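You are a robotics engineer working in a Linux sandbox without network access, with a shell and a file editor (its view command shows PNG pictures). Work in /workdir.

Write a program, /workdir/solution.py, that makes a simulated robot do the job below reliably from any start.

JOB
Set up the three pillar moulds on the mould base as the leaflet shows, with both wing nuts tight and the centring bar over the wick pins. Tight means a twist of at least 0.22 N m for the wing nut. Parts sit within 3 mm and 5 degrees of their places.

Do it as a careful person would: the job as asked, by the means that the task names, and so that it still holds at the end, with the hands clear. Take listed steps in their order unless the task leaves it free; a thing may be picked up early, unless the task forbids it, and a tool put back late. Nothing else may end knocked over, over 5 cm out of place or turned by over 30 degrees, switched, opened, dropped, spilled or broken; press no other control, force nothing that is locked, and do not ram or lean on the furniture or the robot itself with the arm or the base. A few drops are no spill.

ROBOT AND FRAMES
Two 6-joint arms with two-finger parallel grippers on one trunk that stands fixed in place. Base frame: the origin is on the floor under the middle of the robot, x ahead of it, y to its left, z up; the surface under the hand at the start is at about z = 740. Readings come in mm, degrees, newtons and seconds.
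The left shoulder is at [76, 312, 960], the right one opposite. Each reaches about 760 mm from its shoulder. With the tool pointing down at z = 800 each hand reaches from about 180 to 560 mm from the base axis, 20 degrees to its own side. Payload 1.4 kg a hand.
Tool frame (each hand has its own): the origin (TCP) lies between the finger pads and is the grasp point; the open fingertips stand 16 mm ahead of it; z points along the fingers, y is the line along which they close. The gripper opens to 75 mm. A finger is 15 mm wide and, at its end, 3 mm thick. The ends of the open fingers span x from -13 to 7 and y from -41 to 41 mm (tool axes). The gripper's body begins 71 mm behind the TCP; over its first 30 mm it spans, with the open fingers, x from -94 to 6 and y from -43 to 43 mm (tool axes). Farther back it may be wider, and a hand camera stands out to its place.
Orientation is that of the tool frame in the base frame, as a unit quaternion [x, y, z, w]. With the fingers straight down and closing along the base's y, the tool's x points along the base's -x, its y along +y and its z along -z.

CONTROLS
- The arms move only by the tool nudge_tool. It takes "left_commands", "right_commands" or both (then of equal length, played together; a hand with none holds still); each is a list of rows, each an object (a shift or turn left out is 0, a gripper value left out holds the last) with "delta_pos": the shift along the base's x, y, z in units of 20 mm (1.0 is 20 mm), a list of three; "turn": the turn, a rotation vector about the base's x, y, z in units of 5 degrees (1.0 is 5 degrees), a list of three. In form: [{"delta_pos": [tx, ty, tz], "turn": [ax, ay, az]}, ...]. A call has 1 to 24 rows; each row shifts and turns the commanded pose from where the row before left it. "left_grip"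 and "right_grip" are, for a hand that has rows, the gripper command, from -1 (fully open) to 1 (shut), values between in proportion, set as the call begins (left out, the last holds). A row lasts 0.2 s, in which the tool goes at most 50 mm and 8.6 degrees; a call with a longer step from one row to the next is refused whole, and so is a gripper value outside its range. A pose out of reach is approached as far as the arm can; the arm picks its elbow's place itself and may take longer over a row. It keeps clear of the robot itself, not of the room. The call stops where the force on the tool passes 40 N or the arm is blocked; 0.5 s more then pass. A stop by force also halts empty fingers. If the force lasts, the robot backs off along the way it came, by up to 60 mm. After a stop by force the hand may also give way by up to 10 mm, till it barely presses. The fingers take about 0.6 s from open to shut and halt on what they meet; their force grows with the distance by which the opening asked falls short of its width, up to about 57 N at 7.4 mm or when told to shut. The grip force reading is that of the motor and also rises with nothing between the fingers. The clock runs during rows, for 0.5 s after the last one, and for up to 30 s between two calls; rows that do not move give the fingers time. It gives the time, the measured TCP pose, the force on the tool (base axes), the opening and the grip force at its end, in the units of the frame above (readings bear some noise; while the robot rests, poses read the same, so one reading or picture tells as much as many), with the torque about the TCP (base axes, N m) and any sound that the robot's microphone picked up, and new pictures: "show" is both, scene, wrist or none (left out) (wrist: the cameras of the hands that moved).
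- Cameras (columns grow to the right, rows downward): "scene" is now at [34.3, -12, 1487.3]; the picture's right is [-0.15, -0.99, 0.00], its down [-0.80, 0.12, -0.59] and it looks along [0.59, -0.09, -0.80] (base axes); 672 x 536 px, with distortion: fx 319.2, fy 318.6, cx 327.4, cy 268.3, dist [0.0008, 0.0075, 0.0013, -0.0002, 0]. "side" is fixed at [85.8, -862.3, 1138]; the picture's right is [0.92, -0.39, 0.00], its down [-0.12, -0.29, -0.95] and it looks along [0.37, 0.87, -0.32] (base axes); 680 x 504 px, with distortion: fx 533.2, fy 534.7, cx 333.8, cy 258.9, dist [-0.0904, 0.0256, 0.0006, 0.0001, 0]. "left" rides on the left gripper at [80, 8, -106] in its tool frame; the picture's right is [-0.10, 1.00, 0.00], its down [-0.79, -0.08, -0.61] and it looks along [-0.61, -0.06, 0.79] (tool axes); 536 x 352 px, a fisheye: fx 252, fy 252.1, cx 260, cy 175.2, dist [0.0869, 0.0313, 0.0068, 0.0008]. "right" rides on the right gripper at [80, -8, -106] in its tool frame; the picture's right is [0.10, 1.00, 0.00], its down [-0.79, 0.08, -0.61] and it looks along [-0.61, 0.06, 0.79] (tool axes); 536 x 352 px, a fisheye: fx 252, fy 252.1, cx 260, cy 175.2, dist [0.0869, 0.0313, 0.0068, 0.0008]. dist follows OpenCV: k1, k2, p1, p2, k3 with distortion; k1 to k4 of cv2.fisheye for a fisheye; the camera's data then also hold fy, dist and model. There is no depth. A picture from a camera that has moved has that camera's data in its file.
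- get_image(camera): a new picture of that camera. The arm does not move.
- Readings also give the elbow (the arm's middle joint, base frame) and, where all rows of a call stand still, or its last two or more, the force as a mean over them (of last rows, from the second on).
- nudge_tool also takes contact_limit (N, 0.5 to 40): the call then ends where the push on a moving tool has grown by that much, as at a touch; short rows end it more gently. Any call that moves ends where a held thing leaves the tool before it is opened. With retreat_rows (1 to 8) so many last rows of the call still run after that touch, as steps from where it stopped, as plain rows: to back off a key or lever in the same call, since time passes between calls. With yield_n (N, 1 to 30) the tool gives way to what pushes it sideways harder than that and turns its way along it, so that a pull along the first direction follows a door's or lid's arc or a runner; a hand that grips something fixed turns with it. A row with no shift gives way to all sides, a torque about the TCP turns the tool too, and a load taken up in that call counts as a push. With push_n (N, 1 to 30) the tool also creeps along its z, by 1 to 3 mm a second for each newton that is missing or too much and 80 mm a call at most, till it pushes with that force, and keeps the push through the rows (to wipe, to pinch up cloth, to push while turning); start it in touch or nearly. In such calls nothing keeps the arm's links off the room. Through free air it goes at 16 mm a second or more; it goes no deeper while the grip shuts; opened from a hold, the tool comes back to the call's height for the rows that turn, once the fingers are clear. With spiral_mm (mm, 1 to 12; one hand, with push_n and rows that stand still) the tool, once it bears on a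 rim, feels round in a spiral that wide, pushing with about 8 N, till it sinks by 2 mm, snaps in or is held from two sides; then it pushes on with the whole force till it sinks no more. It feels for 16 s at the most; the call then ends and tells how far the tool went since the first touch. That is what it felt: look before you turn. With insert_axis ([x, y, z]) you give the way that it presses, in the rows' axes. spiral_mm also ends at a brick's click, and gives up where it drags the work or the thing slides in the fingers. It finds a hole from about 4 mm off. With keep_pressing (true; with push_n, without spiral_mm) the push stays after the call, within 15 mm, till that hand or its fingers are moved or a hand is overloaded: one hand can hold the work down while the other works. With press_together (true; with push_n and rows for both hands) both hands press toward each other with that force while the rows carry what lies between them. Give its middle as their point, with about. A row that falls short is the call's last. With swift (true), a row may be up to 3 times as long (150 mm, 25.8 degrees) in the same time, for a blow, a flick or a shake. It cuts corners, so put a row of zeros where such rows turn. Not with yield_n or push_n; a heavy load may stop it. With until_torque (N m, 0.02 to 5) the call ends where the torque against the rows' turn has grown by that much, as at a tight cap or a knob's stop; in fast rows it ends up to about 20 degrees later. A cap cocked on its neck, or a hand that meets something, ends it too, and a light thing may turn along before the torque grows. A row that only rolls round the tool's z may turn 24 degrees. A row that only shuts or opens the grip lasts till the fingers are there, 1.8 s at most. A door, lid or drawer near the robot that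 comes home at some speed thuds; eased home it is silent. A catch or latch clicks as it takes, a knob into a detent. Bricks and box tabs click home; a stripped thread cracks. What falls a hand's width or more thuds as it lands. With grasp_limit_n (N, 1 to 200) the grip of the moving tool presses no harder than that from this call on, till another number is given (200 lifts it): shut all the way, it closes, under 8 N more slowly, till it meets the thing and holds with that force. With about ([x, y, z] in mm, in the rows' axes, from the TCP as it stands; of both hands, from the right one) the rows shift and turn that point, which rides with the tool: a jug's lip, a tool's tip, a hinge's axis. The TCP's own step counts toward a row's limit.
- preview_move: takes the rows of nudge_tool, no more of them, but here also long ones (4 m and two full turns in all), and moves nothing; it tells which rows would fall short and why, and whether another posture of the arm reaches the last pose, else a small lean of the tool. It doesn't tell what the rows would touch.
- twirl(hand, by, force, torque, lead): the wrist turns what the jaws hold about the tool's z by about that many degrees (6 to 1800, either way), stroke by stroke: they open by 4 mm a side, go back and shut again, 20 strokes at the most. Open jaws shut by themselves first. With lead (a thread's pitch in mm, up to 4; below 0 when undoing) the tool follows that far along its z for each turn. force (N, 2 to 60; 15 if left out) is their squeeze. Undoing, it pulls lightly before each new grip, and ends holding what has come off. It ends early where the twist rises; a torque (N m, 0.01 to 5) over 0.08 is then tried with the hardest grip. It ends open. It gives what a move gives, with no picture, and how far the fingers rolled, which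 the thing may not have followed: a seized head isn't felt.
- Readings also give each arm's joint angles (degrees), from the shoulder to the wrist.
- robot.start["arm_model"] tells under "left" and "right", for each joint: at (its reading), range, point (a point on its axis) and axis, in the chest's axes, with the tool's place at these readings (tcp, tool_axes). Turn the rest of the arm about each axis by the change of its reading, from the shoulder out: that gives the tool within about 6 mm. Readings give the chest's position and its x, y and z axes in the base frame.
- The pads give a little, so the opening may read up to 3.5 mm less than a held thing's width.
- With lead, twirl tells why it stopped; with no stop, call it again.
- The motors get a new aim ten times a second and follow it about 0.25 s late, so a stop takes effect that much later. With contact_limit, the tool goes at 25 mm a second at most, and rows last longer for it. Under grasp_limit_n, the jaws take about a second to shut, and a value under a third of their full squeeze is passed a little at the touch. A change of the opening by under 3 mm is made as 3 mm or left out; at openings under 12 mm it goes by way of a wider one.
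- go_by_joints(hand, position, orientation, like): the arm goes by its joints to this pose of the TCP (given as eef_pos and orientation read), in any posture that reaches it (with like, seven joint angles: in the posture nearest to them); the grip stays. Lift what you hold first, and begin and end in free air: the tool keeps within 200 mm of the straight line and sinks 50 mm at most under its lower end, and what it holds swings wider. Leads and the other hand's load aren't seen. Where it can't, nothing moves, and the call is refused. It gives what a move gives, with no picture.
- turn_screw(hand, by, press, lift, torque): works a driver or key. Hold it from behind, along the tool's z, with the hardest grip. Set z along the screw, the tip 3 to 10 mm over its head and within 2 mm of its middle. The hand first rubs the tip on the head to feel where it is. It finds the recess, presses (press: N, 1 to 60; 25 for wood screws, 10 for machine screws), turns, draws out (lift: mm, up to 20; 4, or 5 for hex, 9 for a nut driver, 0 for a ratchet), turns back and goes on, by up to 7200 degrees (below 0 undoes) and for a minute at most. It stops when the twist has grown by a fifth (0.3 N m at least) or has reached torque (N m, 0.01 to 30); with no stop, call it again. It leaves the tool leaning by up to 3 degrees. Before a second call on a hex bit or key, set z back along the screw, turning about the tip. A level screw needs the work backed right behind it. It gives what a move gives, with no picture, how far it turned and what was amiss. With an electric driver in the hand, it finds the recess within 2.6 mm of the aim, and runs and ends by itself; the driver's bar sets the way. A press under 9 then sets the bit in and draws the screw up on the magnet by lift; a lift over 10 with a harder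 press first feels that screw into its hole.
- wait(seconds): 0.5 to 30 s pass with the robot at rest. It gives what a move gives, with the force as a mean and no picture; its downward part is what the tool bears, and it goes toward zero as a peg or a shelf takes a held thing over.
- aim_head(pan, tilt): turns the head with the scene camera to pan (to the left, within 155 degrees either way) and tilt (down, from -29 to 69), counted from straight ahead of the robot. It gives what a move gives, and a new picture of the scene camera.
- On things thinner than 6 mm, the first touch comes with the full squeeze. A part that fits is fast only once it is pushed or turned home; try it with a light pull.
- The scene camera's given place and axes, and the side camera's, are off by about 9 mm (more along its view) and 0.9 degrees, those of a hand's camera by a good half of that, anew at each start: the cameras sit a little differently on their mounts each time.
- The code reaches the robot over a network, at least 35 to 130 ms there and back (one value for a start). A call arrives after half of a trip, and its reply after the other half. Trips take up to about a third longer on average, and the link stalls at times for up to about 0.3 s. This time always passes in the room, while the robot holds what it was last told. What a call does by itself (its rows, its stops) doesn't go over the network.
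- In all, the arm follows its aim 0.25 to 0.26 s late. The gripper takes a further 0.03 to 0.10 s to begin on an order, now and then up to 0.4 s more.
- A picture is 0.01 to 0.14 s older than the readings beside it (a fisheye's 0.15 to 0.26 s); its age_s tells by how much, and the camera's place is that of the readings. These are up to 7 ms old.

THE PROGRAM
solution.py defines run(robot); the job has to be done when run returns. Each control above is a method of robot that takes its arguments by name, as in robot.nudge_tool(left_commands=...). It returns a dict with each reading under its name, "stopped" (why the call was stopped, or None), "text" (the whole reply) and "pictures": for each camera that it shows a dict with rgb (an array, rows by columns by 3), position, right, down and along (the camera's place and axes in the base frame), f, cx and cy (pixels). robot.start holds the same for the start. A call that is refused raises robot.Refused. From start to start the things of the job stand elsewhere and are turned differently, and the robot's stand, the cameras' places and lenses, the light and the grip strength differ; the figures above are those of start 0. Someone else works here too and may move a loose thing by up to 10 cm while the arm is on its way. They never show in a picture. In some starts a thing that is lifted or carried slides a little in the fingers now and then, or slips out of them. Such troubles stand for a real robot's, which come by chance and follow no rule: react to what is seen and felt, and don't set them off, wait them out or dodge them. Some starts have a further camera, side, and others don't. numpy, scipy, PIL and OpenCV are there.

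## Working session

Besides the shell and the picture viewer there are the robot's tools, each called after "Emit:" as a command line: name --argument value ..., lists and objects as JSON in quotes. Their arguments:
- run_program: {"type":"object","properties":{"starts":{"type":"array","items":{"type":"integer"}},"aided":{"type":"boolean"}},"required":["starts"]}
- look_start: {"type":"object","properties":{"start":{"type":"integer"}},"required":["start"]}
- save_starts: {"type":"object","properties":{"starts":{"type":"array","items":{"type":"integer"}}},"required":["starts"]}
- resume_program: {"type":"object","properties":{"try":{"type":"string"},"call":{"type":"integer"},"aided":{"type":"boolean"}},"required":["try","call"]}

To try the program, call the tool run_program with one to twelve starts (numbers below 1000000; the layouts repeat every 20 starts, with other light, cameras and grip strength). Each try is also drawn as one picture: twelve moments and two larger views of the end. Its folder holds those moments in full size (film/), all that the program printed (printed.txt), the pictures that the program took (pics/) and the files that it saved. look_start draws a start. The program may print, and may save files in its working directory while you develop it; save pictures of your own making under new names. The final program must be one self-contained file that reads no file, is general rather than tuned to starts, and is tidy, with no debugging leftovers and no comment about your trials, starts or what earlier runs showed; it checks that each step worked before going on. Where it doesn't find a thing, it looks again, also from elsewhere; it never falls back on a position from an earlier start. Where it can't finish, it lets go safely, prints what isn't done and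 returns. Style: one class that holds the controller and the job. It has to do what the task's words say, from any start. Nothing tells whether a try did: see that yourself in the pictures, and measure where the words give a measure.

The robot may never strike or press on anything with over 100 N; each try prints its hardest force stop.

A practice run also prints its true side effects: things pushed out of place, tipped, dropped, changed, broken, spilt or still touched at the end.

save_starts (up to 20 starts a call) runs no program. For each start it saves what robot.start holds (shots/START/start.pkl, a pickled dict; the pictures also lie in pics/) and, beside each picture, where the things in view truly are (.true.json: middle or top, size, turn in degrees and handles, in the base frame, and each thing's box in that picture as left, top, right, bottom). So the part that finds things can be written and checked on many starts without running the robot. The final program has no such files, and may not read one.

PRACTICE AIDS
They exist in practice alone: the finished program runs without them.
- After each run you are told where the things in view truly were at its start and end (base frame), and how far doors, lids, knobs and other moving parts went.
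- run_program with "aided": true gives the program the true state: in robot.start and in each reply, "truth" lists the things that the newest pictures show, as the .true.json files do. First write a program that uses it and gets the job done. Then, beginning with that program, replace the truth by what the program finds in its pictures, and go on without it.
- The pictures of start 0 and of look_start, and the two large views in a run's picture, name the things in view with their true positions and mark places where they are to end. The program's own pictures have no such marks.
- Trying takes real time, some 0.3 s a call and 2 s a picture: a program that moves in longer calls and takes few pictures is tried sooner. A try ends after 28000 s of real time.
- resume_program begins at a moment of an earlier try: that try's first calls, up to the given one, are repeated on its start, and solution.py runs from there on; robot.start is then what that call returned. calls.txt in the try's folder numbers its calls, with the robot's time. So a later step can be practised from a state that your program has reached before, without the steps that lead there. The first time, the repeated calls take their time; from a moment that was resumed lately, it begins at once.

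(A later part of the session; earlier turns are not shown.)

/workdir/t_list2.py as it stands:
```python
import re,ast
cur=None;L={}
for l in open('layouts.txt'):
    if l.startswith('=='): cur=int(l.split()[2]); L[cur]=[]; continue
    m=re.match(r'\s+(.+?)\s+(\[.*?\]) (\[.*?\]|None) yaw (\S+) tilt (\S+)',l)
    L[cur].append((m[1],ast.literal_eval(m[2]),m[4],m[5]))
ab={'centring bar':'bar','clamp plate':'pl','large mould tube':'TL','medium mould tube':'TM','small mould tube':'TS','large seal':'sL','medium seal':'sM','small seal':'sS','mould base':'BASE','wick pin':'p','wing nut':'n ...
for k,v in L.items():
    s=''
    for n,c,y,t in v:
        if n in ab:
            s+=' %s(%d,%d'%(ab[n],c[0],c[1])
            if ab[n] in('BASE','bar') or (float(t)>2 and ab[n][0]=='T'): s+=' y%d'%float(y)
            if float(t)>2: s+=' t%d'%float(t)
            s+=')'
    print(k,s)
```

```bash
cd /workdir && tail -12 solution.py | cut -c1-200 && for i in 0 2 3 4 5 6 7 8 9 10; do echo == $i; grep -A3 -E "^>>" runs/030_start$i/log.txt | head -4 | cut -c1-220; done; python t_list2.py 2>&1 | head -80
```

```text
    open('log.txt', 'w').write('\n'.join(LOG) + '\n'); pickle.dump(FITS, open('fits.pkl', 'wb')); pickle.dump(CALLS, open('calls.pkl', 'wb')); pickle.dump(SNAPS, open('snaps.pkl', 'wb')); pickle.dump(
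    print('calls', m.robot.n, 'real', round(_time.time() - t0))
def script(m):
    m.fold(m.left)
    for a in m.arms: m.park(a)
    m.call('aim_head', pan=-8, tilt=58); m.from_truth(m.now['truth'])
    pickle.dump(m.now, open('scene.pkl', 'wb'))
    m.things.append(make_thing('wall', None, [block((150, 900), (-800, 600), (700, 829))], T=frame()))
    m.calibrate(); m.note(m.errors[48:], '\n', m.errors[:48].reshape(2, 24))
    m.things.pop()
    m.call('aim_head', pan=-8, tilt=58); pickle.dump(m.now, open('scene2.pkl', 'wb'))
    m.mark('calibrated')
== 0
>> [-3.5  0.3  1.1 -0.5 -0.9  2.  -0.5 -0.3 -3.2 -0.8 -0.2 -0.3] 
 [[ 0.8 -4.8  6.7 -1.   0.3  0.2  0.5  0.3  0.1 -2.3  0.6 -2.1 -0.  -0.   0.   0.1  0.3 -0.  -7.6  1.1  5.1  0.4  0.4 -0. ]
 [-1.6  4.6  5.2 -0.2  0.  -0.2 -0.1  0.5 -0.1  2.9 -0.1  2.  -0.  -0.   0.   0.3  0.2  0.   9.3 -1.4 -0.9 -0.1  0.2 -0. ]]
69 147.2 aim_h r n0 {'pan': -8, 'tilt': 58} [ 116.9 -395.2  992.2] F[0.3 0.7 0.6] o75.0 
== 2
>> [-6.9  1.4  0.6 -0.1 -4.9  2.3 -0.6 -0.5 -8.7 -0.3 -0.  -0.2] 
 [[ 1.9 -5.4  1.6  0.   0.1 -0.4  1.   0.1 -0.2 -0.3  2.9 -6.4  0.   0.  -0.   0.2  0.3 -0.  -4.7 -4.7  2.1  0.1  0.4 -0. ]
 [ 4.9 -9.4 -1.5 -0.6  0.9  0.5  0.4  0.5  0.4  3.2  1.8  0.5  0.  -0.   0.   0.2  0.2 -0.   8.8  4.1  1.6 -0.   0.3  0. ]]
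69 148.7 aim_h r n0 {'pan': -8, 'tilt': 58} [ 117.4 -395.8  992.9] F[ 1.9 -0.2  0.3] o75.0 
== 3
>> [ 9.2  1.4  0.7  0.8  8.8  3.5 -0.3  0.7 10.8  1.4 -0.2  0.3] 
 [[  0.8  -0.7  -3.7  -0.3   0.5   0.   -0.5   0.7  -0.5   0.6  -1.    0.6  -0.   -0.    0.    0.    0.2  -0.    8.3   2.4   0.1   0.5  -0.1   0. ]
 [ -7.8   1.1  -5.5   0.    0.    0.1   0.1  -0.4  -0.4  -5.9  -0.8   1.3   0.    0.   -0.    0.    0.5  -0.  -17.7  -3.5   0.9  -0.4   0.4   0. ]]
69 154.9 aim_h r n0 {'pan': -8, 'tilt': 58} [ 118.1 -399.4  993.8] F[ 0.6 -0.7  1.1] o74.9 
== 4
>> [ 0.2  4.9  0.5  0.4 -2.2  5.2 -0.3  0.7  3.7  3.2 -0.1  0.5] 
 [[-2.3 -5.9 -7.4  0.   0.   0.4  0.1  0.5 -0.1  2.2  1.6  0.3  0.   0.   0.   0.1  0.2 -0.   6.9  1.   1.5  0.2  0.2 -0. ]
 [ 3.8 -3.  14.6  0.1  0.7 -0.3  0.5  0.6  0.1 -2.9 -0.9  1.9 -0.   0.   0.   0.3  0.2  0.  -7.2 -3.2  1.4 -0.2 -0.5  0. ]]
68 145.7 aim_h r n0 {'pan': -8, 'tilt': 58} [ 116.9 -398.2  987.7] F[ 0.5 -1.2  0.4] o75.0 
== 5
>> [-1.7  2.1  1.2 -0.1 -1.5  3.3 -0.4  0.7  1.1  1.6 -0.2  0.4] 
 [[ -1.3  -7.7 -12.5   0.6   0.1   0.1  -0.    0.4   0.3  -0.8   0.3   1.1  -0.    0.    0.    0.1   0.2  -0.   -2.5   1.8   2.6   0.3  -0.2   0. ]
 [  2.9  -2.1  -1.1   0.3   0.3   0.8  -0.4   0.4  -0.7   0.9  -2.7  -0.7   0.   -0.    0.    0.3   0.   -0.    2.9  -2.9  -3.6  -0.3  -0.2  -0. ]]
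68 149.2 aim_h r n0 {'pan': -8, 'tilt': 58} [ 116.5 -398.5  988.5] F[ 1.4 -0.2  0. ] o75.0 
== 6
>> [-5.5 -0.2  0.7 -0.  -6.   1.1 -0.3  0.3 -3.8 -2.4 -0.2 -0.3] 
 [[-3.8  9.2 -2.   0.3 -0.3 -0.4 -0.   0.2  0.1  2.   0.2 -2.3  0.   0.   0.   0.   0.2 -0.   4.2 -1.8  2.1  0.4  0.1  0. ]
 [-1.8 -6.7  0.9  0.2 -0.3 -0.4  0.2  0.1 -0.3  0.6  0.7 -4.3 -0.  -0.  -0.   0.2 -0.  -0.  -1.6  2.   0.7 -0.2  0.6  0. ]]
69 141.1 aim_h r n0 {'pan': -8, 'tilt': 58} [ 115.8 -399.9  990.6] F[ 0.1 -0.5  1.6] o74.9 
== 7
>> [-0.1 -1.6  0.8  0.1  1.2 -0.6 -0.3 -0.1  0.6 -3.1 -0.3 -0.1] 
 [[  1.9  -5.9  -9.8   0.6   0.1   0.4   0.3   0.5  -0.5  -3.5   0.1  -0.4   0.    0.    0.    0.1   0.2  -0.  -13.6  -1.2   4.3   0.4   0.1  -0. ]
 [  1.8  -7.   -0.3   0.    0.2   0.2  -0.6   0.2   0.6   2.1  -1.   -5.2  -0.   -0.    0.    0.1   0.1  -0.   13.    2.    0.8  -0.6   0.2  -0. ]]
68 145.1 aim_h r n0 {'pan': -8, 'tilt': 58} [ 117.7 -397.4  989.5] F[-0.2 -0.1 -0.7] o75.0 
== 8
>> [ 2.4 -1.   0.7  0.2  3.8 -0.2 -0.2  0.4  2.5 -1.3 -0.3 -0.2] 
 [[-6.8  1.  -0.6 -0.1 -0.6  0.1 -0.1  0.5 -0.1 -3.  -0.9 -1.5  0.   0.  -0.   0.   0.4  0.  -6.6  1.   5.2  0.3  0.1  0. ]
 [-6.9  0.4  8.3  0.4  0.3 -0.1 -0.5 -0.1  0.4 -0.2 -1.4 -0.3 -0.   0.  -0.   0.3  0.3 -0.   4.9 -0.6  0.2 -0.4  0.  -0. ]]
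70 147.7 aim_h r n0 {'pan': -8, 'tilt': 58} [ 117.7 -401.7  987.5] F[ 1.2 -1.2 -0.1] o75.0 
== 9
>> [-2.9 -2.4  0.6 -0.5 -1.4 -1.8 -0.3  0.2 -3.  -3.1 -0.2 -0.2] 
 [[ 2.8 -1.7 -4.  -0.   0.2  0.4 -0.4  0.3  0.2 -0.2 -2.6 -1.1  0.   0.   0.  -0.   0.2 -0.   0.7  1.3  3.1  0.8 -0.2  0. ]
 [-2.2 -6.2 -4.5  0.3 -0.  -0.3 -0.3  0.2  0.1  0.4 -0.2 -0.7 -0.  -0.  -0.   0.2 -0.  -0.   0.5 -0.2  0.2 -0.2  0.3 -0. ]]
69 145.1 aim_h r n0 {'pan': -8, 'tilt': 58} [ 115.  -403.5  992.4] F[ 0.6 -1.4  0.8] o75.1 
== 10
>> [-13.7  -0.9   1.   -0.7 -12.1   0.5  -0.4  -0.2 -13.7  -2.4  -0.1  -0.2] 
 [[-1.6 -2.1  0.7  0.1  0.6  0.3  0.3  0.6 -0.1  2.1  0.4 -0.7  0.  -0.   0.  -0.   0.2  0.  -2.1 -0.3  0.4  0.4 -0.1 -0. ]
 [-0.2 -1.5  0.9  0.4 -0.1 -0.1 -0.   0.3 -0.   5.4 -0.3 -3.1  0.   0.  -0.   0.3 -0.1 -0.   9.3  0.8 -5.5 -0.3 -0.4 -0. ]]
69 152.7 aim_h r n0 {'pan': -8, 'tilt': 58} [ 118.6 -400.3  987.5] F[ 0.9 -0.4  0.5] o75.0 
0  bar(410,-443 y-1) pl(410,-371) TL(408,257) sL(328,187) TM(470,360 y-179 t90) sM(301,93 t22) BASE(400,-120 y-178) TS(396,46 y-2 t90) sS(549,208 t19) p(501,135) p(501,274) p(502,204) n(423,-222 t92) n(521,-255 t116)
1  bar(390,-549 y-169) pl(410,-421) TL(474,181) sL(311,246) TM(381,174) sM(338,63) BASE(382,-100 y148) TS(485,94) sS(303,169 t19) p(530,248) p(534,178) p(537,109) n(311,-320 t116) n(401,-361 t116)
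2  bar(463,-561 y87 t4) pl(463,-415) TL(528,168) sL(417,268) TM(526,252) sM(486,59) BASE(405,-63 y175) TS(410,168) sS(604,41 t20) p(562,82) p(571,151) p(579,220) n(405,-272 t80) n(538,-348 t116)
3  bar(516,-635 y30) pl(510,-471) TL(571,123) sL(387,195) TM(553,270 y-3 t90) sM(478,5) BASE(484,-177 y148) TS(481,79) sS(423,101) p(607,179) p(612,109) p(616,40) n(396,-319 t116) n(456,-396 t116)
4  bar(357,-512 y20 t13) pl(410,-421) TL(405,136) sL(351,247) TM(453,256) sM(274,54 t14) BASE(435,-111 y39) TS(324,-6 y0 t90) sS(289,154) p(503,228) p(506,158) p(508,89) n(313,-278 t87) n(402,-328 t116)
5  bar(419,-509 y-107 t4) pl(410,-371) TL(290,210) sL(353,329 t12) TM(462,263) sM(407,88 t21) BASE(396,-34 y171) TS(582,165 y180 t53) sS(269,131 t16) p(503,129) p(506,199) p(507,269) n(393,-303 t116) n(558,-260)
6  bar(480,-490 y34 t6) pl(494,-367) TL(560,218) sL(388,251) TM(514,302) sM(456,126) BASE(517,-85 y100) TS(532,152) sS(383,153 t18) p(599,289) p(609,220) p(617,151) n(367,-249 t137) n(377,-303 t116)
7  bar(404,-539 y94 t5) pl(360,-421) TL(367,195) sL(281,152) TM(376,334 y176 t90) sM(498,91 t17) BASE(376,-114 y-149) TS(279,-17 y-180 t90) sS(497,216 t21) p(451,85) p(451,154) p(451,224) n(287,-341 t116) n(406,-290 t116)
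8  bar(271,-585 y-167) pl(360,-471) TL(363,126) sL(300,201) TM(307,48) sM(230,33 t20) BASE(353,-206 y178) TS(393,194) sS(502,138 t18) p(452,185) p(453,115) p(454,46) n(296,-332 t74) n(396,-360 t116)
9  bar(420,-662 y105 t7) pl(460,-521) TL(459,57) sL(367,164) TM(483,161) sM(355,-60 t20) BASE(441,-280 y-178) TS(578,214 y-7 t90) sS(323,9 t21) p(551,-15) p(552,54) p(552,124) n(319,-454 t135) n(367,-390 t137)
10  bar(448,-604 y153) pl(510,-471) TL(698,77 y87 t90) sL(368,105 t13) TM(466,272 y-177 t90) sM(366,184 t14) BASE(478,-157 y-70) TS(480,94) sS(447,160) p(601,35) p(601,104) p(601,174) n(493,-350 t116) n(614,-534 t116)
11  bar(366,-447 y-178 t8) pl(460,-371) TL(477,162) sL(370,275) TM(447,45 y-177 t90) sM(342,80 t14) BASE(427,-111 y159) TS(647,216 y-88 t90) sS(605,146 t15) p(550,135) p(552,204) p(552,274) n(404,-253 t116) n(555,-282 t116)
12  bar(420,-614 y-161) pl(460,-471) TL(474,103) sL(364,193) TM(665,138 y103 t90) sM(331,67) BASE(482,-173 y16) TS(414,108) sS(448,230 t16) p(548,30) p(553,99) p(557,169) n(372,-347 t116) n(604,-365 t95)
13  bar(309,-486 y28 t7) pl(360,-371) TL(359,156) sL(238,299) TM(399,291) sM(244,215) BASE(326,-75 y59) TS(551,276 y93 t90) sS(311,320) p(450,307) p(454,238) p(457,168) n(259,-278 t116) n(429,-224 t138)
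14  bar(364,-527 y-143 t7) pl(410,-421) TL(408,157) sL(334,258) TM(601,177 y94 t90) sM(276,79 t20) BASE(395,-113 y-30) TS(464,62) sS(289,155) p(501,85) p(501,154) p(501,224) n(356,-306 t116) n(493,-313 t116)
15  bar(496,-546 y115 t5) pl(460,-421) TL(414,81) sL(386,257) TM(457,258) sM(319,37 t15) BASE(455,-118 y-29) TS(591,332 y166 t90) sS(596,97 t23) p(551,85) p(551,154) p(551,224) n(383,-347 t116) n(540,-337 t116)
16  bar(346,-445 y25) pl(410,-321) TL(605,313 y85 t90) sL(305,370 t17) TM(407,193) sM(276,147 t20) BASE(351,-32 y103) TS(458,410 y-177 t90) sS(276,212 t25) p(501,185) p(501,254) p(501,324) n(483,-175 t119) n(491,-243 t116)
17  bar(415,-473 y-131) pl(460,-321) TL(351,84 y-9 t90) sL(387,314) TM(465,272) sM(605,178 t16) BASE(481,-36 y20) TS(503,196) sS(387,225) p(551,316) p(553,247) p(555,177) n(353,-214 t116) n(407,-190 t95)
18  bar(382,-444 y-126 t5) pl(410,-321) TL(353,157) sL(424,287) TM(419,428 y-172 t90) sM(273,322 t14) BASE(412,-57 y168) TS(449,191) sS(319,255) p(509,343) p(518,273) p(527,205) n(442,-174 t91) n(522,-253 t116)
19  bar(351,-372 y43 t7) pl(405,-267) TL(278,433 y54 t12) sL(452,402) TM(588,331 y-96 t90) sM(420,251) BASE(441,77 y8) TS(590,264 y-89 t90) sS(434,323) p(500,235) p(502,304) p(502,374) n(335,-142 t116) n(491,-201 t116)
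```

Emit:
run_program --starts '[1,11,12,13,14,15,16,17,18,19]' --aided true

```text
start 1: the program ran to its end; ended at 144 s after 69 calls; force stops 0; side effects: none; picture: runs/031_start1/film.png
truly, at the start (base frame, mm): mould base middle [382.0, -100.0, 798.0], turned 148.0 degrees; small seal middle [303.0, 169.0, 753.0], turned 103.0 degrees; wick pin middle [530.0, 248.0, 814.0], turned -87.0 degrees; small mould tube middle [485.0, 94.0, 789.0], turned -42.0 degrees; medium seal middle [338.0, 63.0, 755.0], turned 87.0 degrees; wick pin middle [534.0, 178.0, 814.0], turned -87.0 degrees; medium mould tube middle [381.0, 174.0, 789.0], turned 97.0 degrees; large seal middle [311.0, 246.0, 755.0], turned 29.0 degrees; wick pin middle [537.0, 109.0, 814.0], turned -87.0 degrees; large mould tube middle [474.0, 181.0, 789.0], turned 33.0 degrees; clamp plate middle [410.0, -421.0, 761.0], turned 0.0 degrees; centring bar middle [390.0, -549.0, 746.0], turned -169.0 degrees; wing nut middle [311.0, -320.0, 755.0], turned 90.0 degrees; wing nut middle [401.0, -361.0, 755.0], turned -157.0 degrees; black bag middle [140.0, 766.0, 949.0], its own corners [[8.0, 570.0, 948.0], [271.0, 570.0, 951.0], [271.0, 970.0, 948.0], [8.0, 970.0, 948.0]], 100% lying open; clamp board middle [410.0, -395.0, 749.0], turned -90.0 degrees
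truly, at the end (base frame, mm): mould base middle [382.0, -100.0, 798.0], turned 148.0 degrees; small seal middle [303.0, 169.0, 753.0], turned 103.0 degrees; wick pin middle [530.0, 248.0, 814.0], turned -87.0 degrees; small mould tube middle [485.0, 94.0, 789.0], turned -42.0 degrees; medium seal middle [338.0, 63.0, 755.0], turned 87.0 degrees; wick pin middle [534.0, 178.0, 814.0], turned -87.0 degrees; medium mould tube middle [381.0, 174.0, 789.0], turned 97.0 degrees; large seal middle [311.0, 246.0, 755.0], turned 29.0 degrees; wick pin middle [537.0, 109.0, 814.0], turned -87.0 degrees; large mould tube middle [474.0, 181.0, 789.0], turned 33.0 degrees; clamp plate middle [410.0, -421.0, 761.0], turned 0.0 degrees; centring bar middle [390.0, -549.0, 746.0], turned -169.0 degrees; wing nut middle [311.0, -320.0, 755.0], turned 90.0 degrees; wing nut middle [401.0, -361.0, 755.0], turned -157.0 degrees; clamp board middle [410.0, -395.0, 749.0], turned -90.0 degrees; seal board middle [442.0, 174.0, 755.0], turned -87.0 degrees
calls 69 real 158

start 11: the program ran to its end; ended at 144 s after 70 calls; force stops 0; side effects: none; picture: runs/031_start11/film.png
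truly, at the start (base frame, mm): mould base middle [427.0, -111.0, 798.0], turned 159.0 degrees; small seal middle [605.0, 146.0, 752.0], turned 25.0 degrees; wick pin middle [552.0, 274.0, 814.0], turned -90.0 degrees; small mould tube middle [647.0, 216.0, 757.0], turned -88.0 degrees; medium seal middle [342.0, 80.0, 752.0], turned -52.0 degrees; wick pin middle [552.0, 204.0, 814.0], turned -90.0 degrees; medium mould tube middle [447.0, 45.0, 761.0], turned -177.0 degrees; large seal middle [370.0, 275.0, 755.0], turned -114.0 degrees; wick pin middle [550.0, 135.0, 814.0], turned -90.0 degrees; large mould tube middle [477.0, 162.0, 789.0], turned 94.0 degrees; clamp plate middle [460.0, -371.0, 761.0], turned 0.0 degrees; centring bar middle [366.0, -447.0, 760.0], turned -178.0 degrees; wing nut middle [404.0, -253.0, 755.0], turned 99.0 degrees; wing nut middle [555.0, -282.0, 755.0], turned -161.0 degrees; clamp board middle [460.0, -345.0, 749.0], turned -90.0 degrees; black bag middle [190.0, 815.0, 949.0], its own corners [[58.0, 620.0, 948.0], [322.0, 620.0, 951.0], [322.0, 1020.0, 948.0], [58.0, 1020.0, 948.0]], 100% lying open
truly, at the end (base frame, mm): mould base middle [427.0, -111.0, 798.0], turned 159.0 degrees; small seal middle [605.0, 146.0, 752.0], turned 25.0 degrees; wick pin middle [552.0, 274.0, 814.0], turned -90.0 degrees; small mould tube middle [647.0, 216.0, 757.0], turned -88.0 degrees; medium seal middle [342.0, 80.0, 752.0], turned -52.0 degrees; wick pin middle [552.0, 204.0, 814.0], turned -90.0 degrees; medium mould tube middle [447.0, 45.0, 761.0], turned -177.0 degrees; large seal middle [370.0, 275.0, 755.0], turned -114.0 degrees; wick pin middle [550.0, 135.0, 814.0], turned -90.0 degrees; large mould tube middle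 [477.0, 162.0, 789.0], turned 94.0 degrees; clamp plate middle [460.0, -371.0, 761.0], turned 0.0 degrees; centring bar middle [366.0, -447.0, 760.0], turned -178.0 degrees; wing nut middle [404.0, -253.0, 755.0], turned 99.0 degrees; wing nut middle [555.0, -282.0, 755.0], turned -161.0 degrees; seal board middle [460.0, 205.0, 755.0], turned -90.0 degrees; clamp board middle [460.0, -345.0, 749.0], turned -90.0 degrees
calls 70 real 174

start 12: the program ran to its end; ended at 150 s after 70 calls; force stops 0; side effects: none; picture: runs/031_start12/film.png
truly, at the start (base frame, mm): mould base middle [482.0, -173.0, 798.0], turned 16.0 degrees; small seal middle [448.0, 230.0, 752.0], turned 133.0 degrees; wick pin middle [557.0, 169.0, 814.0], turned -93.0 degrees; small mould tube middle [414.0, 108.0, 789.0], turned 171.0 degrees; medium seal middle [331.0, 67.0, 755.0], turned 146.0 degrees; wick pin middle [553.0, 99.0, 814.0], turned -93.0 degrees; medium mould tube middle [665.0, 138.0, 761.0], turned 103.0 degrees; large seal middle [364.0, 193.0, 755.0], turned 38.0 degrees; wick pin middle [548.0, 30.0, 814.0], turned -93.0 degrees; large mould tube middle [474.0, 103.0, 789.0], turned -93.0 degrees; clamp plate middle [460.0, -471.0, 761.0], turned 0.0 degrees; centring bar middle [420.0, -614.0, 746.0], turned -161.0 degrees; wing nut middle [372.0, -347.0, 755.0], turned -79.0 degrees; wing nut middle [604.0, -365.0, 746.0], turned -78.0 degrees; black bag middle [190.0, 716.0, 949.0], its own corners [[58.0, 520.0, 948.0], [321.0, 520.0, 951.0], [321.0, 920.0, 948.0], [58.0, 920.0, 948.0]], 100% lying open; candle pack middle [-90.0, 610.0, 989.0], turned 1.0 degrees
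truly, at the end (base frame, mm): mould base middle [482.0, -173.0, 798.0], turned 16.0 degrees; small seal middle [448.0, 230.0, 752.0], turned 133.0 degrees; wick pin middle [557.0, 169.0, 814.0], turned -93.0 degrees; small mould tube middle [414.0, 108.0, 789.0], turned 171.0 degrees; medium seal middle [331.0, 67.0, 755.0], turned 146.0 degrees; wick pin middle [553.0, 99.0, 814.0], turned -93.0 degrees; medium mould tube middle [665.0, 138.0, 761.0], turned 103.0 degrees; large seal middle [364.0, 193.0, 755.0], turned 38.0 degrees; wick pin middle [548.0, 30.0, 814.0], turned -93.0 degrees; large mould tube middle [474.0, 103.0, 789.0], turned -93.0 degrees; clamp plate middle [460.0, -471.0, 761.0], turned 0.0 degrees; centring bar middle [420.0, -614.0, 746.0], turned -161.0 degrees; wing nut middle [372.0, -347.0, 755.0], turned -79.0 degrees; wing nut middle [604.0, -365.0, 746.0], turned -78.0 degrees; candle pack middle [-90.0, 609.0, 973.0], turned -1.0 degrees; candle pack middle [-90.0, 610.0, 989.0], turned 1.0 degrees
calls 70 real 174

start 13: the program ran to its end; ended at 155 s after 69 calls; force stops 0; side effects: none; picture: runs/031_start13/film.png
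truly, at the start (base frame, mm): mould base middle [326.0, -75.0, 798.0], turned 59.0 degrees; small seal middle [311.0, 320.0, 755.0], turned -93.0 degrees; wick pin middle [450.0, 307.0, 814.0], turned -87.0 degrees; small mould tube middle [551.0, 276.0, 757.0], turned 93.0 degrees; medium seal middle [244.0, 215.0, 755.0], turned -126.0 degrees; wick pin middle [454.0, 238.0, 814.0], turned -87.0 degrees; medium mould tube middle [399.0, 291.0, 789.0], turned -170.0 degrees; large seal middle [238.0, 299.0, 755.0], turned 114.0 degrees; wick pin middle [457.0, 168.0, 814.0], turned -87.0 degrees; large mould tube middle [359.0, 156.0, 789.0], turned 180.0 degrees; clamp plate middle [360.0, -371.0, 761.0], turned 0.0 degrees; centring bar middle [309.0, -486.0, 751.0], turned 28.0 degrees; wing nut middle [259.0, -278.0, 755.0], turned -28.0 degrees; wing nut middle [429.0, -224.0, 748.0], turned -167.0 degrees; black bag middle [90.0, 816.0, 949.0], its own corners [[-42.0, 620.0, 948.0], [221.0, 620.0, 951.0], [221.0, 1020.0, 948.0], [-42.0, 1020.0, 948.0]], 100% lying open; clamp board middle [360.0, -345.0, 749.0], turned -90.0 degrees
truly, at the end (base frame, mm): mould base middle [326.0, -75.0, 798.0], turned 59.0 degrees; small seal middle [311.0, 320.0, 755.0], turned -93.0 degrees; wick pin middle [450.0, 307.0, 814.0], turned -87.0 degrees; small mould tube middle [551.0, 276.0, 757.0], turned 93.0 degrees; medium seal middle [244.0, 215.0, 755.0], turned -126.0 degrees; wick pin middle [454.0, 238.0, 814.0], turned -87.0 degrees; medium mould tube middle [399.0, 291.0, 789.0], turned -170.0 degrees; large seal middle [238.0, 299.0, 755.0], turned 114.0 degrees; wick pin middle [457.0, 168.0, 814.0], turned -87.0 degrees; large mould tube middle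 [359.0, 156.0, 789.0], turned 180.0 degrees; clamp plate middle [360.0, -371.0, 761.0], turned 0.0 degrees; centring bar middle [309.0, -486.0, 751.0], turned 28.0 degrees; wing nut middle [259.0, -278.0, 755.0], turned -28.0 degrees; wing nut middle [429.0, -224.0, 748.0], turned -167.0 degrees; seal board middle [362.0, 234.0, 755.0], turned -87.0 degrees; clamp board middle [360.0, -345.0, 749.0], turned -90.0 degrees
calls 69 real 169

start 14: the program ran to its end; ended at 149 s after 69 calls; force stops 0; side effects: none; picture: runs/031_start14/film.png
truly, at the start (base frame, mm): mould base middle [395.0, -113.0, 798.0], turned -30.0 degrees; small seal middle [289.0, 155.0, 755.0], turned 45.0 degrees; wick pin middle [501.0, 224.0, 814.0], turned -90.0 degrees; small mould tube middle [464.0, 62.0, 789.0], turned -163.0 degrees; medium seal middle [276.0, 79.0, 754.0], turned -66.0 degrees; wick pin middle [501.0, 154.0, 814.0], turned -90.0 degrees; medium mould tube middle [601.0, 177.0, 761.0], turned 94.0 degrees; large seal middle [334.0, 258.0, 755.0], turned 98.0 degrees; wick pin middle [501.0, 85.0, 814.0], turned -90.0 degrees; large mould tube middle [408.0, 157.0, 789.0], turned 44.0 degrees; clamp plate middle [410.0, -421.0, 761.0], turned 0.0 degrees; centring bar middle [364.0, -527.0, 752.0], turned -143.0 degrees; wing nut middle [493.0, -313.0, 755.0], turned -87.0 degrees; wing nut middle [356.0, -306.0, 755.0], turned -152.0 degrees; black bag middle [140.0, 766.0, 949.0], its own corners [[8.0, 570.0, 948.0], [271.0, 570.0, 951.0], [271.0, 970.0, 948.0], [8.0, 970.0, 948.0]], 100% lying open; clamp board middle [410.0, -395.0, 749.0], turned -90.0 degrees
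truly, at the end (base frame, mm): mould base middle [395.0, -113.0, 798.0], turned -30.0 degrees; small seal middle [289.0, 155.0, 755.0], turned 45.0 degrees; wick pin middle [501.0, 224.0, 814.0], turned -90.0 degrees; small mould tube middle [464.0, 62.0, 789.0], turned -163.0 degrees; medium seal middle [276.0, 79.0, 754.0], turned -66.0 degrees; wick pin middle [501.0, 154.0, 814.0], turned -90.0 degrees; medium mould tube middle [601.0, 177.0, 761.0], turned 94.0 degrees; large seal middle [334.0, 258.0, 755.0], turned 98.0 degrees; wick pin middle [501.0, 85.0, 814.0], turned -90.0 degrees; large mould tube middle [408.0, 157.0, 789.0], turned 44.0 degrees; clamp plate middle [410.0, -421.0, 761.0], turned 0.0 degrees; centring bar middle [364.0, -527.0, 752.0], turned -143.0 degrees; wing nut middle [493.0, -313.0, 755.0], turned -87.0 degrees; wing nut middle [356.0, -306.0, 755.0], turned -152.0 degrees; seal board middle [410.0, 155.0, 755.0], turned -90.0 degrees; clamp board middle [410.0, -395.0, 749.0], turned -90.0 degrees
calls 69 real 170

start 15: the program ran to its end; ended at 144 s after 70 calls; force stops 0; side effects: none; picture: runs/031_start15/film.png
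truly, at the start (base frame, mm): mould base middle [455.0, -118.0, 798.0], turned -29.0 degrees; small seal middle [596.0, 97.0, 754.0], turned 21.0 degrees; wick pin middle [551.0, 224.0, 814.0], turned -90.0 degrees; small mould tube middle [591.0, 332.0, 757.0], turned 166.0 degrees; medium seal middle [319.0, 37.0, 752.0], turned -122.0 degrees; wick pin middle [551.0, 154.0, 814.0], turned -90.0 degrees; medium mould tube middle [457.0, 258.0, 789.0], turned 30.0 degrees; large seal middle [386.0, 257.0, 755.0], turned 93.0 degrees; wick pin middle [551.0, 85.0, 814.0], turned -90.0 degrees; large mould tube middle [414.0, 81.0, 789.0], turned -95.0 degrees; clamp plate middle [460.0, -421.0, 761.0], turned 0.0 degrees; centring bar middle [496.0, -546.0, 752.0], turned 115.0 degrees; wing nut middle [383.0, -347.0, 755.0], turned -130.0 degrees; wing nut middle [540.0, -337.0, 755.0], turned 74.0 degrees; seal board middle [460.0, 155.0, 755.0], turned -90.0 degrees; clamp board middle [460.0, -395.0, 749.0], turned -90.0 degrees
truly, at the end (base frame, mm): mould base middle [455.0, -118.0, 798.0], turned -29.0 degrees; small seal middle [596.0, 97.0, 754.0], turned 21.0 degrees; wick pin middle [551.0, 224.0, 814.0], turned -90.0 degrees; small mould tube middle [591.0, 332.0, 757.0], turned 166.0 degrees; medium seal middle [319.0, 37.0, 752.0], turned -122.0 degrees; wick pin middle [551.0, 154.0, 814.0], turned -90.0 degrees; medium mould tube middle [457.0, 258.0, 789.0], turned 30.0 degrees; large seal middle [386.0, 257.0, 755.0], turned 93.0 degrees; wick pin middle [551.0, 85.0, 814.0], turned -90.0 degrees; large mould tube middle [414.0, 81.0, 789.0], turned -95.0 degrees; clamp plate middle [460.0, -421.0, 761.0], turned 0.0 degrees; centring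 bar middle [496.0, -546.0, 752.0], turned 115.0 degrees; wing nut middle [383.0, -347.0, 755.0], turned -130.0 degrees; wing nut middle [540.0, -337.0, 755.0], turned 74.0 degrees; seal board middle [460.0, 155.0, 755.0], turned -90.0 degrees; clamp board middle [460.0, -395.0, 749.0], turned -90.0 degrees
calls 70 real 166

start 16: the program ran to its end; ended at 155 s after 70 calls; force stops 0; side effects: none; picture: runs/031_start16/film.png
truly, at the start (base frame, mm): mould base middle [351.0, -32.0, 798.0], turned 103.0 degrees; small seal middle [276.0, 212.0, 754.0], turned 89.0 degrees; wick pin middle [501.0, 324.0, 814.0], turned -90.0 degrees; small mould tube middle [458.0, 410.0, 757.0], turned -177.0 degrees; medium seal middle [276.0, 147.0, 754.0], turned -78.0 degrees; wick pin middle [501.0, 254.0, 814.0], turned -90.0 degrees; medium mould tube middle [407.0, 193.0, 789.0], turned -15.0 degrees; large seal middle [305.0, 370.0, 754.0], turned 118.0 degrees; wick pin middle [501.0, 185.0, 814.0], turned -90.0 degrees; large mould tube middle [605.0, 313.0, 765.0], turned 85.0 degrees; clamp plate middle [410.0, -321.0, 761.0], turned 0.0 degrees; centring bar middle [346.0, -445.0, 746.0], turned 25.0 degrees; wing nut middle [491.0, -243.0, 755.0], turned 65.0 degrees; wing nut middle [483.0, -175.0, 750.0], turned -131.0 degrees; seal board middle [410.0, 255.0, 755.0], turned -90.0 degrees; clamp board middle [410.0, -295.0, 749.0], turned -90.0 degrees
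truly, at the end (base frame, mm): mould base middle [351.0, -32.0, 798.0], turned 103.0 degrees; small seal middle [276.0, 212.0, 754.0], turned 89.0 degrees; wick pin middle [501.0, 324.0, 814.0], turned -90.0 degrees; small mould tube middle [458.0, 410.0, 757.0], turned -177.0 degrees; medium seal middle [276.0, 147.0, 754.0], turned -78.0 degrees; wick pin middle [501.0, 254.0, 814.0], turned -90.0 degrees; medium mould tube middle [407.0, 193.0, 789.0], turned -15.0 degrees; large seal middle [305.0, 370.0, 754.0], turned 118.0 degrees; wick pin middle [501.0, 185.0, 814.0], turned -90.0 degrees; large mould tube middle [605.0, 313.0, 765.0], turned 85.0 degrees; clamp plate middle [410.0, -321.0, 761.0], turned 0.0 degrees; centring bar middle [346.0, -445.0, 746.0], turned 25.0 degrees; wing nut middle [491.0, -243.0, 755.0], turned 65.0 degrees; wing nut middle [483.0, -175.0, 750.0], turned -131.0 degrees; seal board middle [410.0, 255.0, 755.0], turned -90.0 degrees; clamp board middle [410.0, -295.0, 749.0], turned -90.0 degrees
calls 70 real 176

start 17: the program ran to its end; ended at 142 s after 70 calls; force stops 0; side effects: none; picture: runs/031_start17/film.png
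truly, at the start (base frame, mm): mould base middle [481.0, -36.0, 798.0], turned 20.0 degrees; small seal middle [387.0, 225.0, 755.0], turned -68.0 degrees; wick pin middle [551.0, 316.0, 814.0], turned -88.0 degrees; small mould tube middle [503.0, 196.0, 789.0], turned -27.0 degrees; medium seal middle [605.0, 178.0, 753.0], turned 86.0 degrees; wick pin middle [553.0, 247.0, 814.0], turned -88.0 degrees; medium mould tube middle [465.0, 272.0, 789.0], turned -100.0 degrees; large seal middle [387.0, 314.0, 755.0], turned -88.0 degrees; wick pin middle [555.0, 177.0, 814.0], turned -88.0 degrees; large mould tube middle [351.0, 84.0, 765.0], turned -9.0 degrees; clamp plate middle [460.0, -321.0, 761.0], turned 0.0 degrees; centring bar middle [415.0, -473.0, 746.0], turned -131.0 degrees; wing nut middle [407.0, -190.0, 755.0], turned -51.0 degrees; wing nut middle [353.0, -214.0, 755.0], turned 85.0 degrees; clamp board middle [460.0, -295.0, 749.0], turned -90.0 degrees; black bag middle [190.0, 865.0, 949.0], its own corners [[58.0, 670.0, 948.0], [322.0, 670.0, 951.0], [322.0, 1070.0, 948.0], [58.0, 1070.0, 948.0]], 100% lying open
truly, at the end (base frame, mm): mould base middle [481.0, -36.0, 798.0], turned 20.0 degrees; small seal middle [387.0, 225.0, 755.0], turned -68.0 degrees; wick pin middle [551.0, 316.0, 814.0], turned -88.0 degrees; small mould tube middle [503.0, 196.0, 789.0], turned -27.0 degrees; medium seal middle [605.0, 178.0, 753.0], turned 86.0 degrees; wick pin middle [553.0, 247.0, 814.0], turned -88.0 degrees; medium mould tube middle [465.0, 272.0, 789.0], turned -100.0 degrees; large seal middle [387.0, 314.0, 755.0], turned -88.0 degrees; wick pin middle [555.0, 177.0, 814.0], turned -88.0 degrees; large mould tube middle [351.0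, 84.0, 765.0], turned -9.0 degrees; clamp plate middle [460.0, -321.0, 761.0], turned 0.0 degrees; centring bar middle [415.0, -473.0, 746.0], turned -131.0 degrees; wing nut middle [407.0, -190.0, 755.0], turned -51.0 degrees; wing nut middle [353.0, -214.0, 755.0], turned 85.0 degrees; seal board middle [462.0, 245.0, 755.0], turned -88.0 degrees; clamp board middle [460.0, -295.0, 749.0], turned -90.0 degrees
calls 70 real 163

start 18: the program ran to its end; ended at 149 s after 70 calls; force stops 0; side effects: none; picture: runs/031_start18/film.png
truly, at the start (base frame, mm): mould base middle [412.0, -57.0, 798.0], turned 168.0 degrees; small seal middle [319.0, 255.0, 755.0], turned -171.0 degrees; wick pin middle [509.0, 343.0, 814.0], turned -82.0 degrees; small mould tube middle [449.0, 191.0, 789.0], turned -82.0 degrees; medium seal middle [273.0, 322.0, 752.0], turned 177.0 degrees; wick pin middle [518.0, 273.0, 814.0], turned -82.0 degrees; medium mould tube middle [419.0, 428.0, 761.0], turned -172.0 degrees; large seal middle [424.0, 287.0, 755.0], turned 74.0 degrees; wick pin middle [527.0, 205.0, 814.0], turned -82.0 degrees; large mould tube middle [353.0, 157.0, 789.0], turned -121.0 degrees; clamp plate middle [410.0, -321.0, 761.0], turned 0.0 degrees; centring bar middle [382.0, -444.0, 752.0], turned -126.0 degrees; wing nut middle [522.0, -253.0, 755.0], turned -179.0 degrees; wing nut middle [442.0, -174.0, 748.0], turned -80.0 degrees; clamp board middle [410.0, -295.0, 749.0], turned -90.0 degrees; black bag middle [140.0, 866.0, 949.0], its own corners [[8.0, 670.0, 948.0], [271.0, 670.0, 951.0], [271.0, 1070.0, 948.0], [8.0, 1070.0, 948.0]], 100% lying open
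truly, at the end (base frame, mm): mould base middle [412.0, -57.0, 798.0], turned 168.0 degrees; small seal middle [319.0, 255.0, 755.0], turned -171.0 degrees; wick pin middle [509.0, 343.0, 814.0], turned -82.0 degrees; small mould tube middle [449.0, 191.0, 789.0], turned -82.0 degrees; medium seal middle [273.0, 322.0, 752.0], turned 177.0 degrees; wick pin middle [518.0, 273.0, 814.0], turned -82.0 degrees; medium mould tube middle [419.0, 428.0, 761.0], turned -172.0 degrees; large seal middle [424.0, 287.0, 755.0], turned 74.0 degrees; wick pin middle [527.0, 205.0, 814.0], turned -82.0 degrees; large mould tube middle [353.0, 157.0, 789.0], turned -121.0 degrees; clamp plate middle [410.0, -321.0, 761.0], turned 0.0 degrees; centring bar middle [382.0, -444.0, 752.0], turned -126.0 degrees; wing nut middle [522.0, -253.0, 755.0], turned -179.0 degrees; wing nut middle [442.0, -174.0, 748.0], turned -80.0 degrees; seal board middle [428.0, 262.0, 755.0], turned -82.0 degrees; clamp board middle [410.0, -295.0, 749.0], turned -90.0 degrees
calls 70 real 174

start 19: the program ran to its end; ended at 154 s after 70 calls; force stops 0; side effects: none; picture: runs/031_start19/film.png
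truly, at the start (base frame, mm): mould base middle [441.0, 77.0, 798.0], turned 8.0 degrees; small seal middle [434.0, 323.0, 755.0], turned 178.0 degrees; wick pin middle [502.0, 374.0, 814.0], turned -90.0 degrees; small mould tube middle [590.0, 264.0, 757.0], turned -89.0 degrees; medium seal middle [420.0, 251.0, 755.0], turned 172.0 degrees; wick pin middle [502.0, 304.0, 814.0], turned -90.0 degrees; medium mould tube middle [588.0, 331.0, 761.0], turned -96.0 degrees; large seal middle [452.0, 402.0, 755.0], turned -170.0 degrees; wick pin middle [500.0, 235.0, 814.0], turned -90.0 degrees; large mould tube middle [278.0, 433.0, 784.0], turned 54.0 degrees; clamp plate middle [405.0, -267.0, 761.0], turned 1.0 degrees; centring bar middle [351.0, -372.0, 753.0], turned 43.0 degrees; wing nut middle [335.0, -142.0, 755.0], turned -60.0 degrees; wing nut middle [491.0, -201.0, 755.0], turned 102.0 degrees; clamp board middle [405.0, -241.0, 749.0], turned -89.0 degrees; seal board middle [410.0, 305.0, 755.0], turned -90.0 degrees
truly, at the end (base frame, mm): mould base middle [441.0, 77.0, 798.0], turned 8.0 degrees; small seal middle [434.0, 323.0, 755.0], turned 178.0 degrees; wick pin middle [502.0, 374.0, 814.0], turned -90.0 degrees; small mould tube middle [590.0, 264.0, 757.0], turned -89.0 degrees; medium seal middle [420.0, 251.0, 755.0], turned 172.0 degrees; wick pin middle [502.0, 304.0, 814.0], turned -90.0 degrees; medium mould tube middle [588.0, 331.0, 761.0], turned -96.0 degrees; large seal middle [452.0, 402.0, 755.0], turned -170.0 degrees; wick pin middle [500.0, 235.0, 814.0], turned -90.0 degrees; large mould tube middle [278.0, 433.0, 784.0], turned 54.0 degrees; clamp plate middle [405.0, -267.0, 761.0], turned 1.0 degrees; centring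 bar middle [351.0, -372.0, 753.0], turned 43.0 degrees; wing nut middle [335.0, -142.0, 755.0], turned -60.0 degrees; wing nut middle [491.0, -201.0, 755.0], turned 102.0 degrees; seal board middle [410.0, 305.0, 755.0], turned -90.0 degrees; clamp board middle [405.0, -241.0, 749.0], turned -89.0 degrees
calls 70 real 170
```

```bash
cd /workdir && ls runs | grep -E "^03" && ls runs/031_start1 runs/031_start1/pics | head -90 && cat dev.py
```

```text
030_start0
030_start10
030_start2
030_start3
030_start4
030_start5
030_start6
030_start7
030_start8
030_start9
031_start1
031_start11
031_start12
031_start13
031_start14
031_start15
031_start16
031_start17
031_start18
031_start19
runs/031_start1:
bear.pkl
calls.pkl
calls.txt
film
film.png
fits.pkl
log.txt
picnums.pkl
pics
printed.txt
scene.pkl
scene2.pkl
snaps.pkl
solution.py
start.pkl
state69.pkl

runs/031_start1/pics:
000_left.json
000_left.png
000_right.json
000_right.png
000_scene.json
000_scene.png
000_side.json
000_side.png
005_scene.json
005_scene.png
007_left.json
007_left.png
010_left.json
010_left.png
012_left.json
012_left.png
015_left.json
015_left.png
017_left.json
017_left.png
020_left.json
020_left.png
022_left.json
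022_left.png
025_left.json
025_left.png
027_left.json
027_left.png
030_left.json
030_left.png
034_left.json
034_left.png
036_left.json
036_left.png
039_left.json
039_left.png
041_left.json
041_left.png
044_left.json
044_left.png
048_right.json
048_right.png
051_right.json
051_right.png
053_right.json
053_right.png
056_right.json
056_right.png
058_right.json
058_right.png
061_right.json
061_right.png
063_right.json
063_right.png
066_right.json
066_right.png
068_right.json
068_right.png
071_right.json
071_right.png
073_right.json
073_right.png
076_right.json
076_right.png
079_right.json
079_right.png
081_right.json
081_right.png
084_right.json
084_right.png
087_scene.json
import sys; sys.path.insert(0,'/workdir/src')
from vis import *
import pickle
def log(run): return pickle.load(open(f'runs/{run}/log.pkl','rb'))
def pics(run):
    L=log(run); out=[]
    for e in L:
        if e[0]=='get_image':
            v=make_view(e[2]['pictures'][e[1]['camera']]); v.name=e[1]['camera']; v.read=e[3]; v.truth=e[2].get('truth'); out.append(v)
    return L[0][2],out
def grid(ims,cols,out='v/a.png'):
    h=max(i.shape[0] for i in ims);w=max(i.shape[1] for i in ims)
    W=np.zeros((h*((len(ims)+cols-1)//cols),w*cols,3),np.uint8)
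    for k,i in enumerate(ims): W[(k//cols)*h:(k//cols)*h+i.shape[0],(k%cols)*w:(k%cols)*w+i.shape[1]]=i
    cv2.imwrite(out,W[...,::-1])
def draw(v,items,s=1,crop=None,text='',flip=None,size=None):
    """items: (shape,T,others)"""
    os_=[outline(v,*it) for it in items]
    x0,y0,x1,y1=0,0,*v.size
    if crop is not None:
        uv=np.concatenate([o.uv for o in os_]) if crop is True else None
        if crop is True and len(uv):
            c=(uv.min(0)+uv.max(0))/2; h=max(np.ptp(uv,axis=0))/2+12
        elif crop is True: c,h=v.c,100
        else: c,h=np.array(crop[:2]),crop[2]
        x0,y0,x1,y1=c[0]-h,c[1]-h,c[0]+h,c[1]+h; s=(size or 320)/(2*h)
    M=np.array([[s,0,-x0*s],[0,s,-y0*s]],float)
    im=cv2.warpAffine(v.rgb,M,(int(round((x1-x0)*s)),int(round((y1-y0)*s))),flags=cv2.INTER_CUBIC)
    cols=[(0,255,0),(255,255,0),(0,255,255),(255,0,255)]
    for k,o in enumerate(os_):
        for u in ((o.uv-[x0,y0])*s).round().astype(int):
            if 0<=u[1]<im.shape[0] and 0<=u[0]<im.shape[1]: im[u[1]:u[1]+1+(s>2),u[0]:u[0]+1+(s>2)]=cols[k%4]
    if v.fish if flip is None else flip: im=im[::-1,::-1].copy()
    cv2.putText(im,text,(3,14),0,.45,(255,255,0),1)
    return im
from scipy.spatial import cKDTree
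def tune(fn,par,groups,spread,its=4,reach=3,others=None,ps=2.0,quiet=False):
    """groups: list of [views,T]; tunes par (dict) and poses"""
    keys=list(par)
    for it in range(its):
        S=fn(**par); dS=[]
        for k in keys:
            S2=fn(**{**par,k:par[k]+1e-3}); dS.append([(cKDTree(np.c_[s.edges[:,:3],abs(s.edges[:,3:6])]),s.edges[:,:3]) for s in S2])
        H=np.eye(len(keys))/ps**2; g=np.zeros(len(keys)); sc=[]
        for gi,G in enumerate(groups):
            ot=others[gi] if others else ()
            f=fit(G[0],S,G[1],spread,others=ot,reaches=(reach,2)); G[1]=T=f.T; sc.append(f.score)
            As=[];rs=[];ws=[]
            for v in G[0]:
                o=outline(v,S,T,ot)
                if len(o.P)<6: continue
                off,w=match(v,o,reach if it<its-1 else 2)
                cols=[((pixel(v,put(moved(T,d),o.P))-o.uv)*o.normal).sum(1)*20 for d in np.eye(6)/20]
                for D in dS:
                    P2=o.P.copy()
                    for i in np.unique(o.part):
                        m=o.part==i; dist,j=D[i][0].query(np.c_[o.P[m],abs(o.tangent[m])]); P2[m]=np.where(dist[:,None]<.02,D[i][1][j],o.P[m])
                    cols.append(((pixel(v,put(T,P2))-o.uv)*o.normal).sum(1)*1e3)
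                As.append(np.array(cols).T); rs.append(-off); ws.append(w*o.span/(1+(off/(1.5 if it<its-2 else .7))**2))
            if not As: continue
            A=np.concatenate(As);r=np.concatenate(rs);w=np.concatenate(ws)
            M=A.T@(A*w[:,None]); b=A.T@(w*r); M[:6,:6]+=np.diag(1/np.array(spread,float)**2)
            K=np.linalg.solve(M[:6,:6],M[:6,6:]); H+=M[6:,6:]-M[6:,:6]@K; g+=b[6:]-K.T@b[:6]
        d=-np.linalg.solve(H,g)
        par={k:par[k]+x for k,x in zip(keys,d)}
        if not quiet or it==its-1: print('%.3f'%np.mean(sc),{k:round(float(x),2) for k,x in par.items()})
    return par
```

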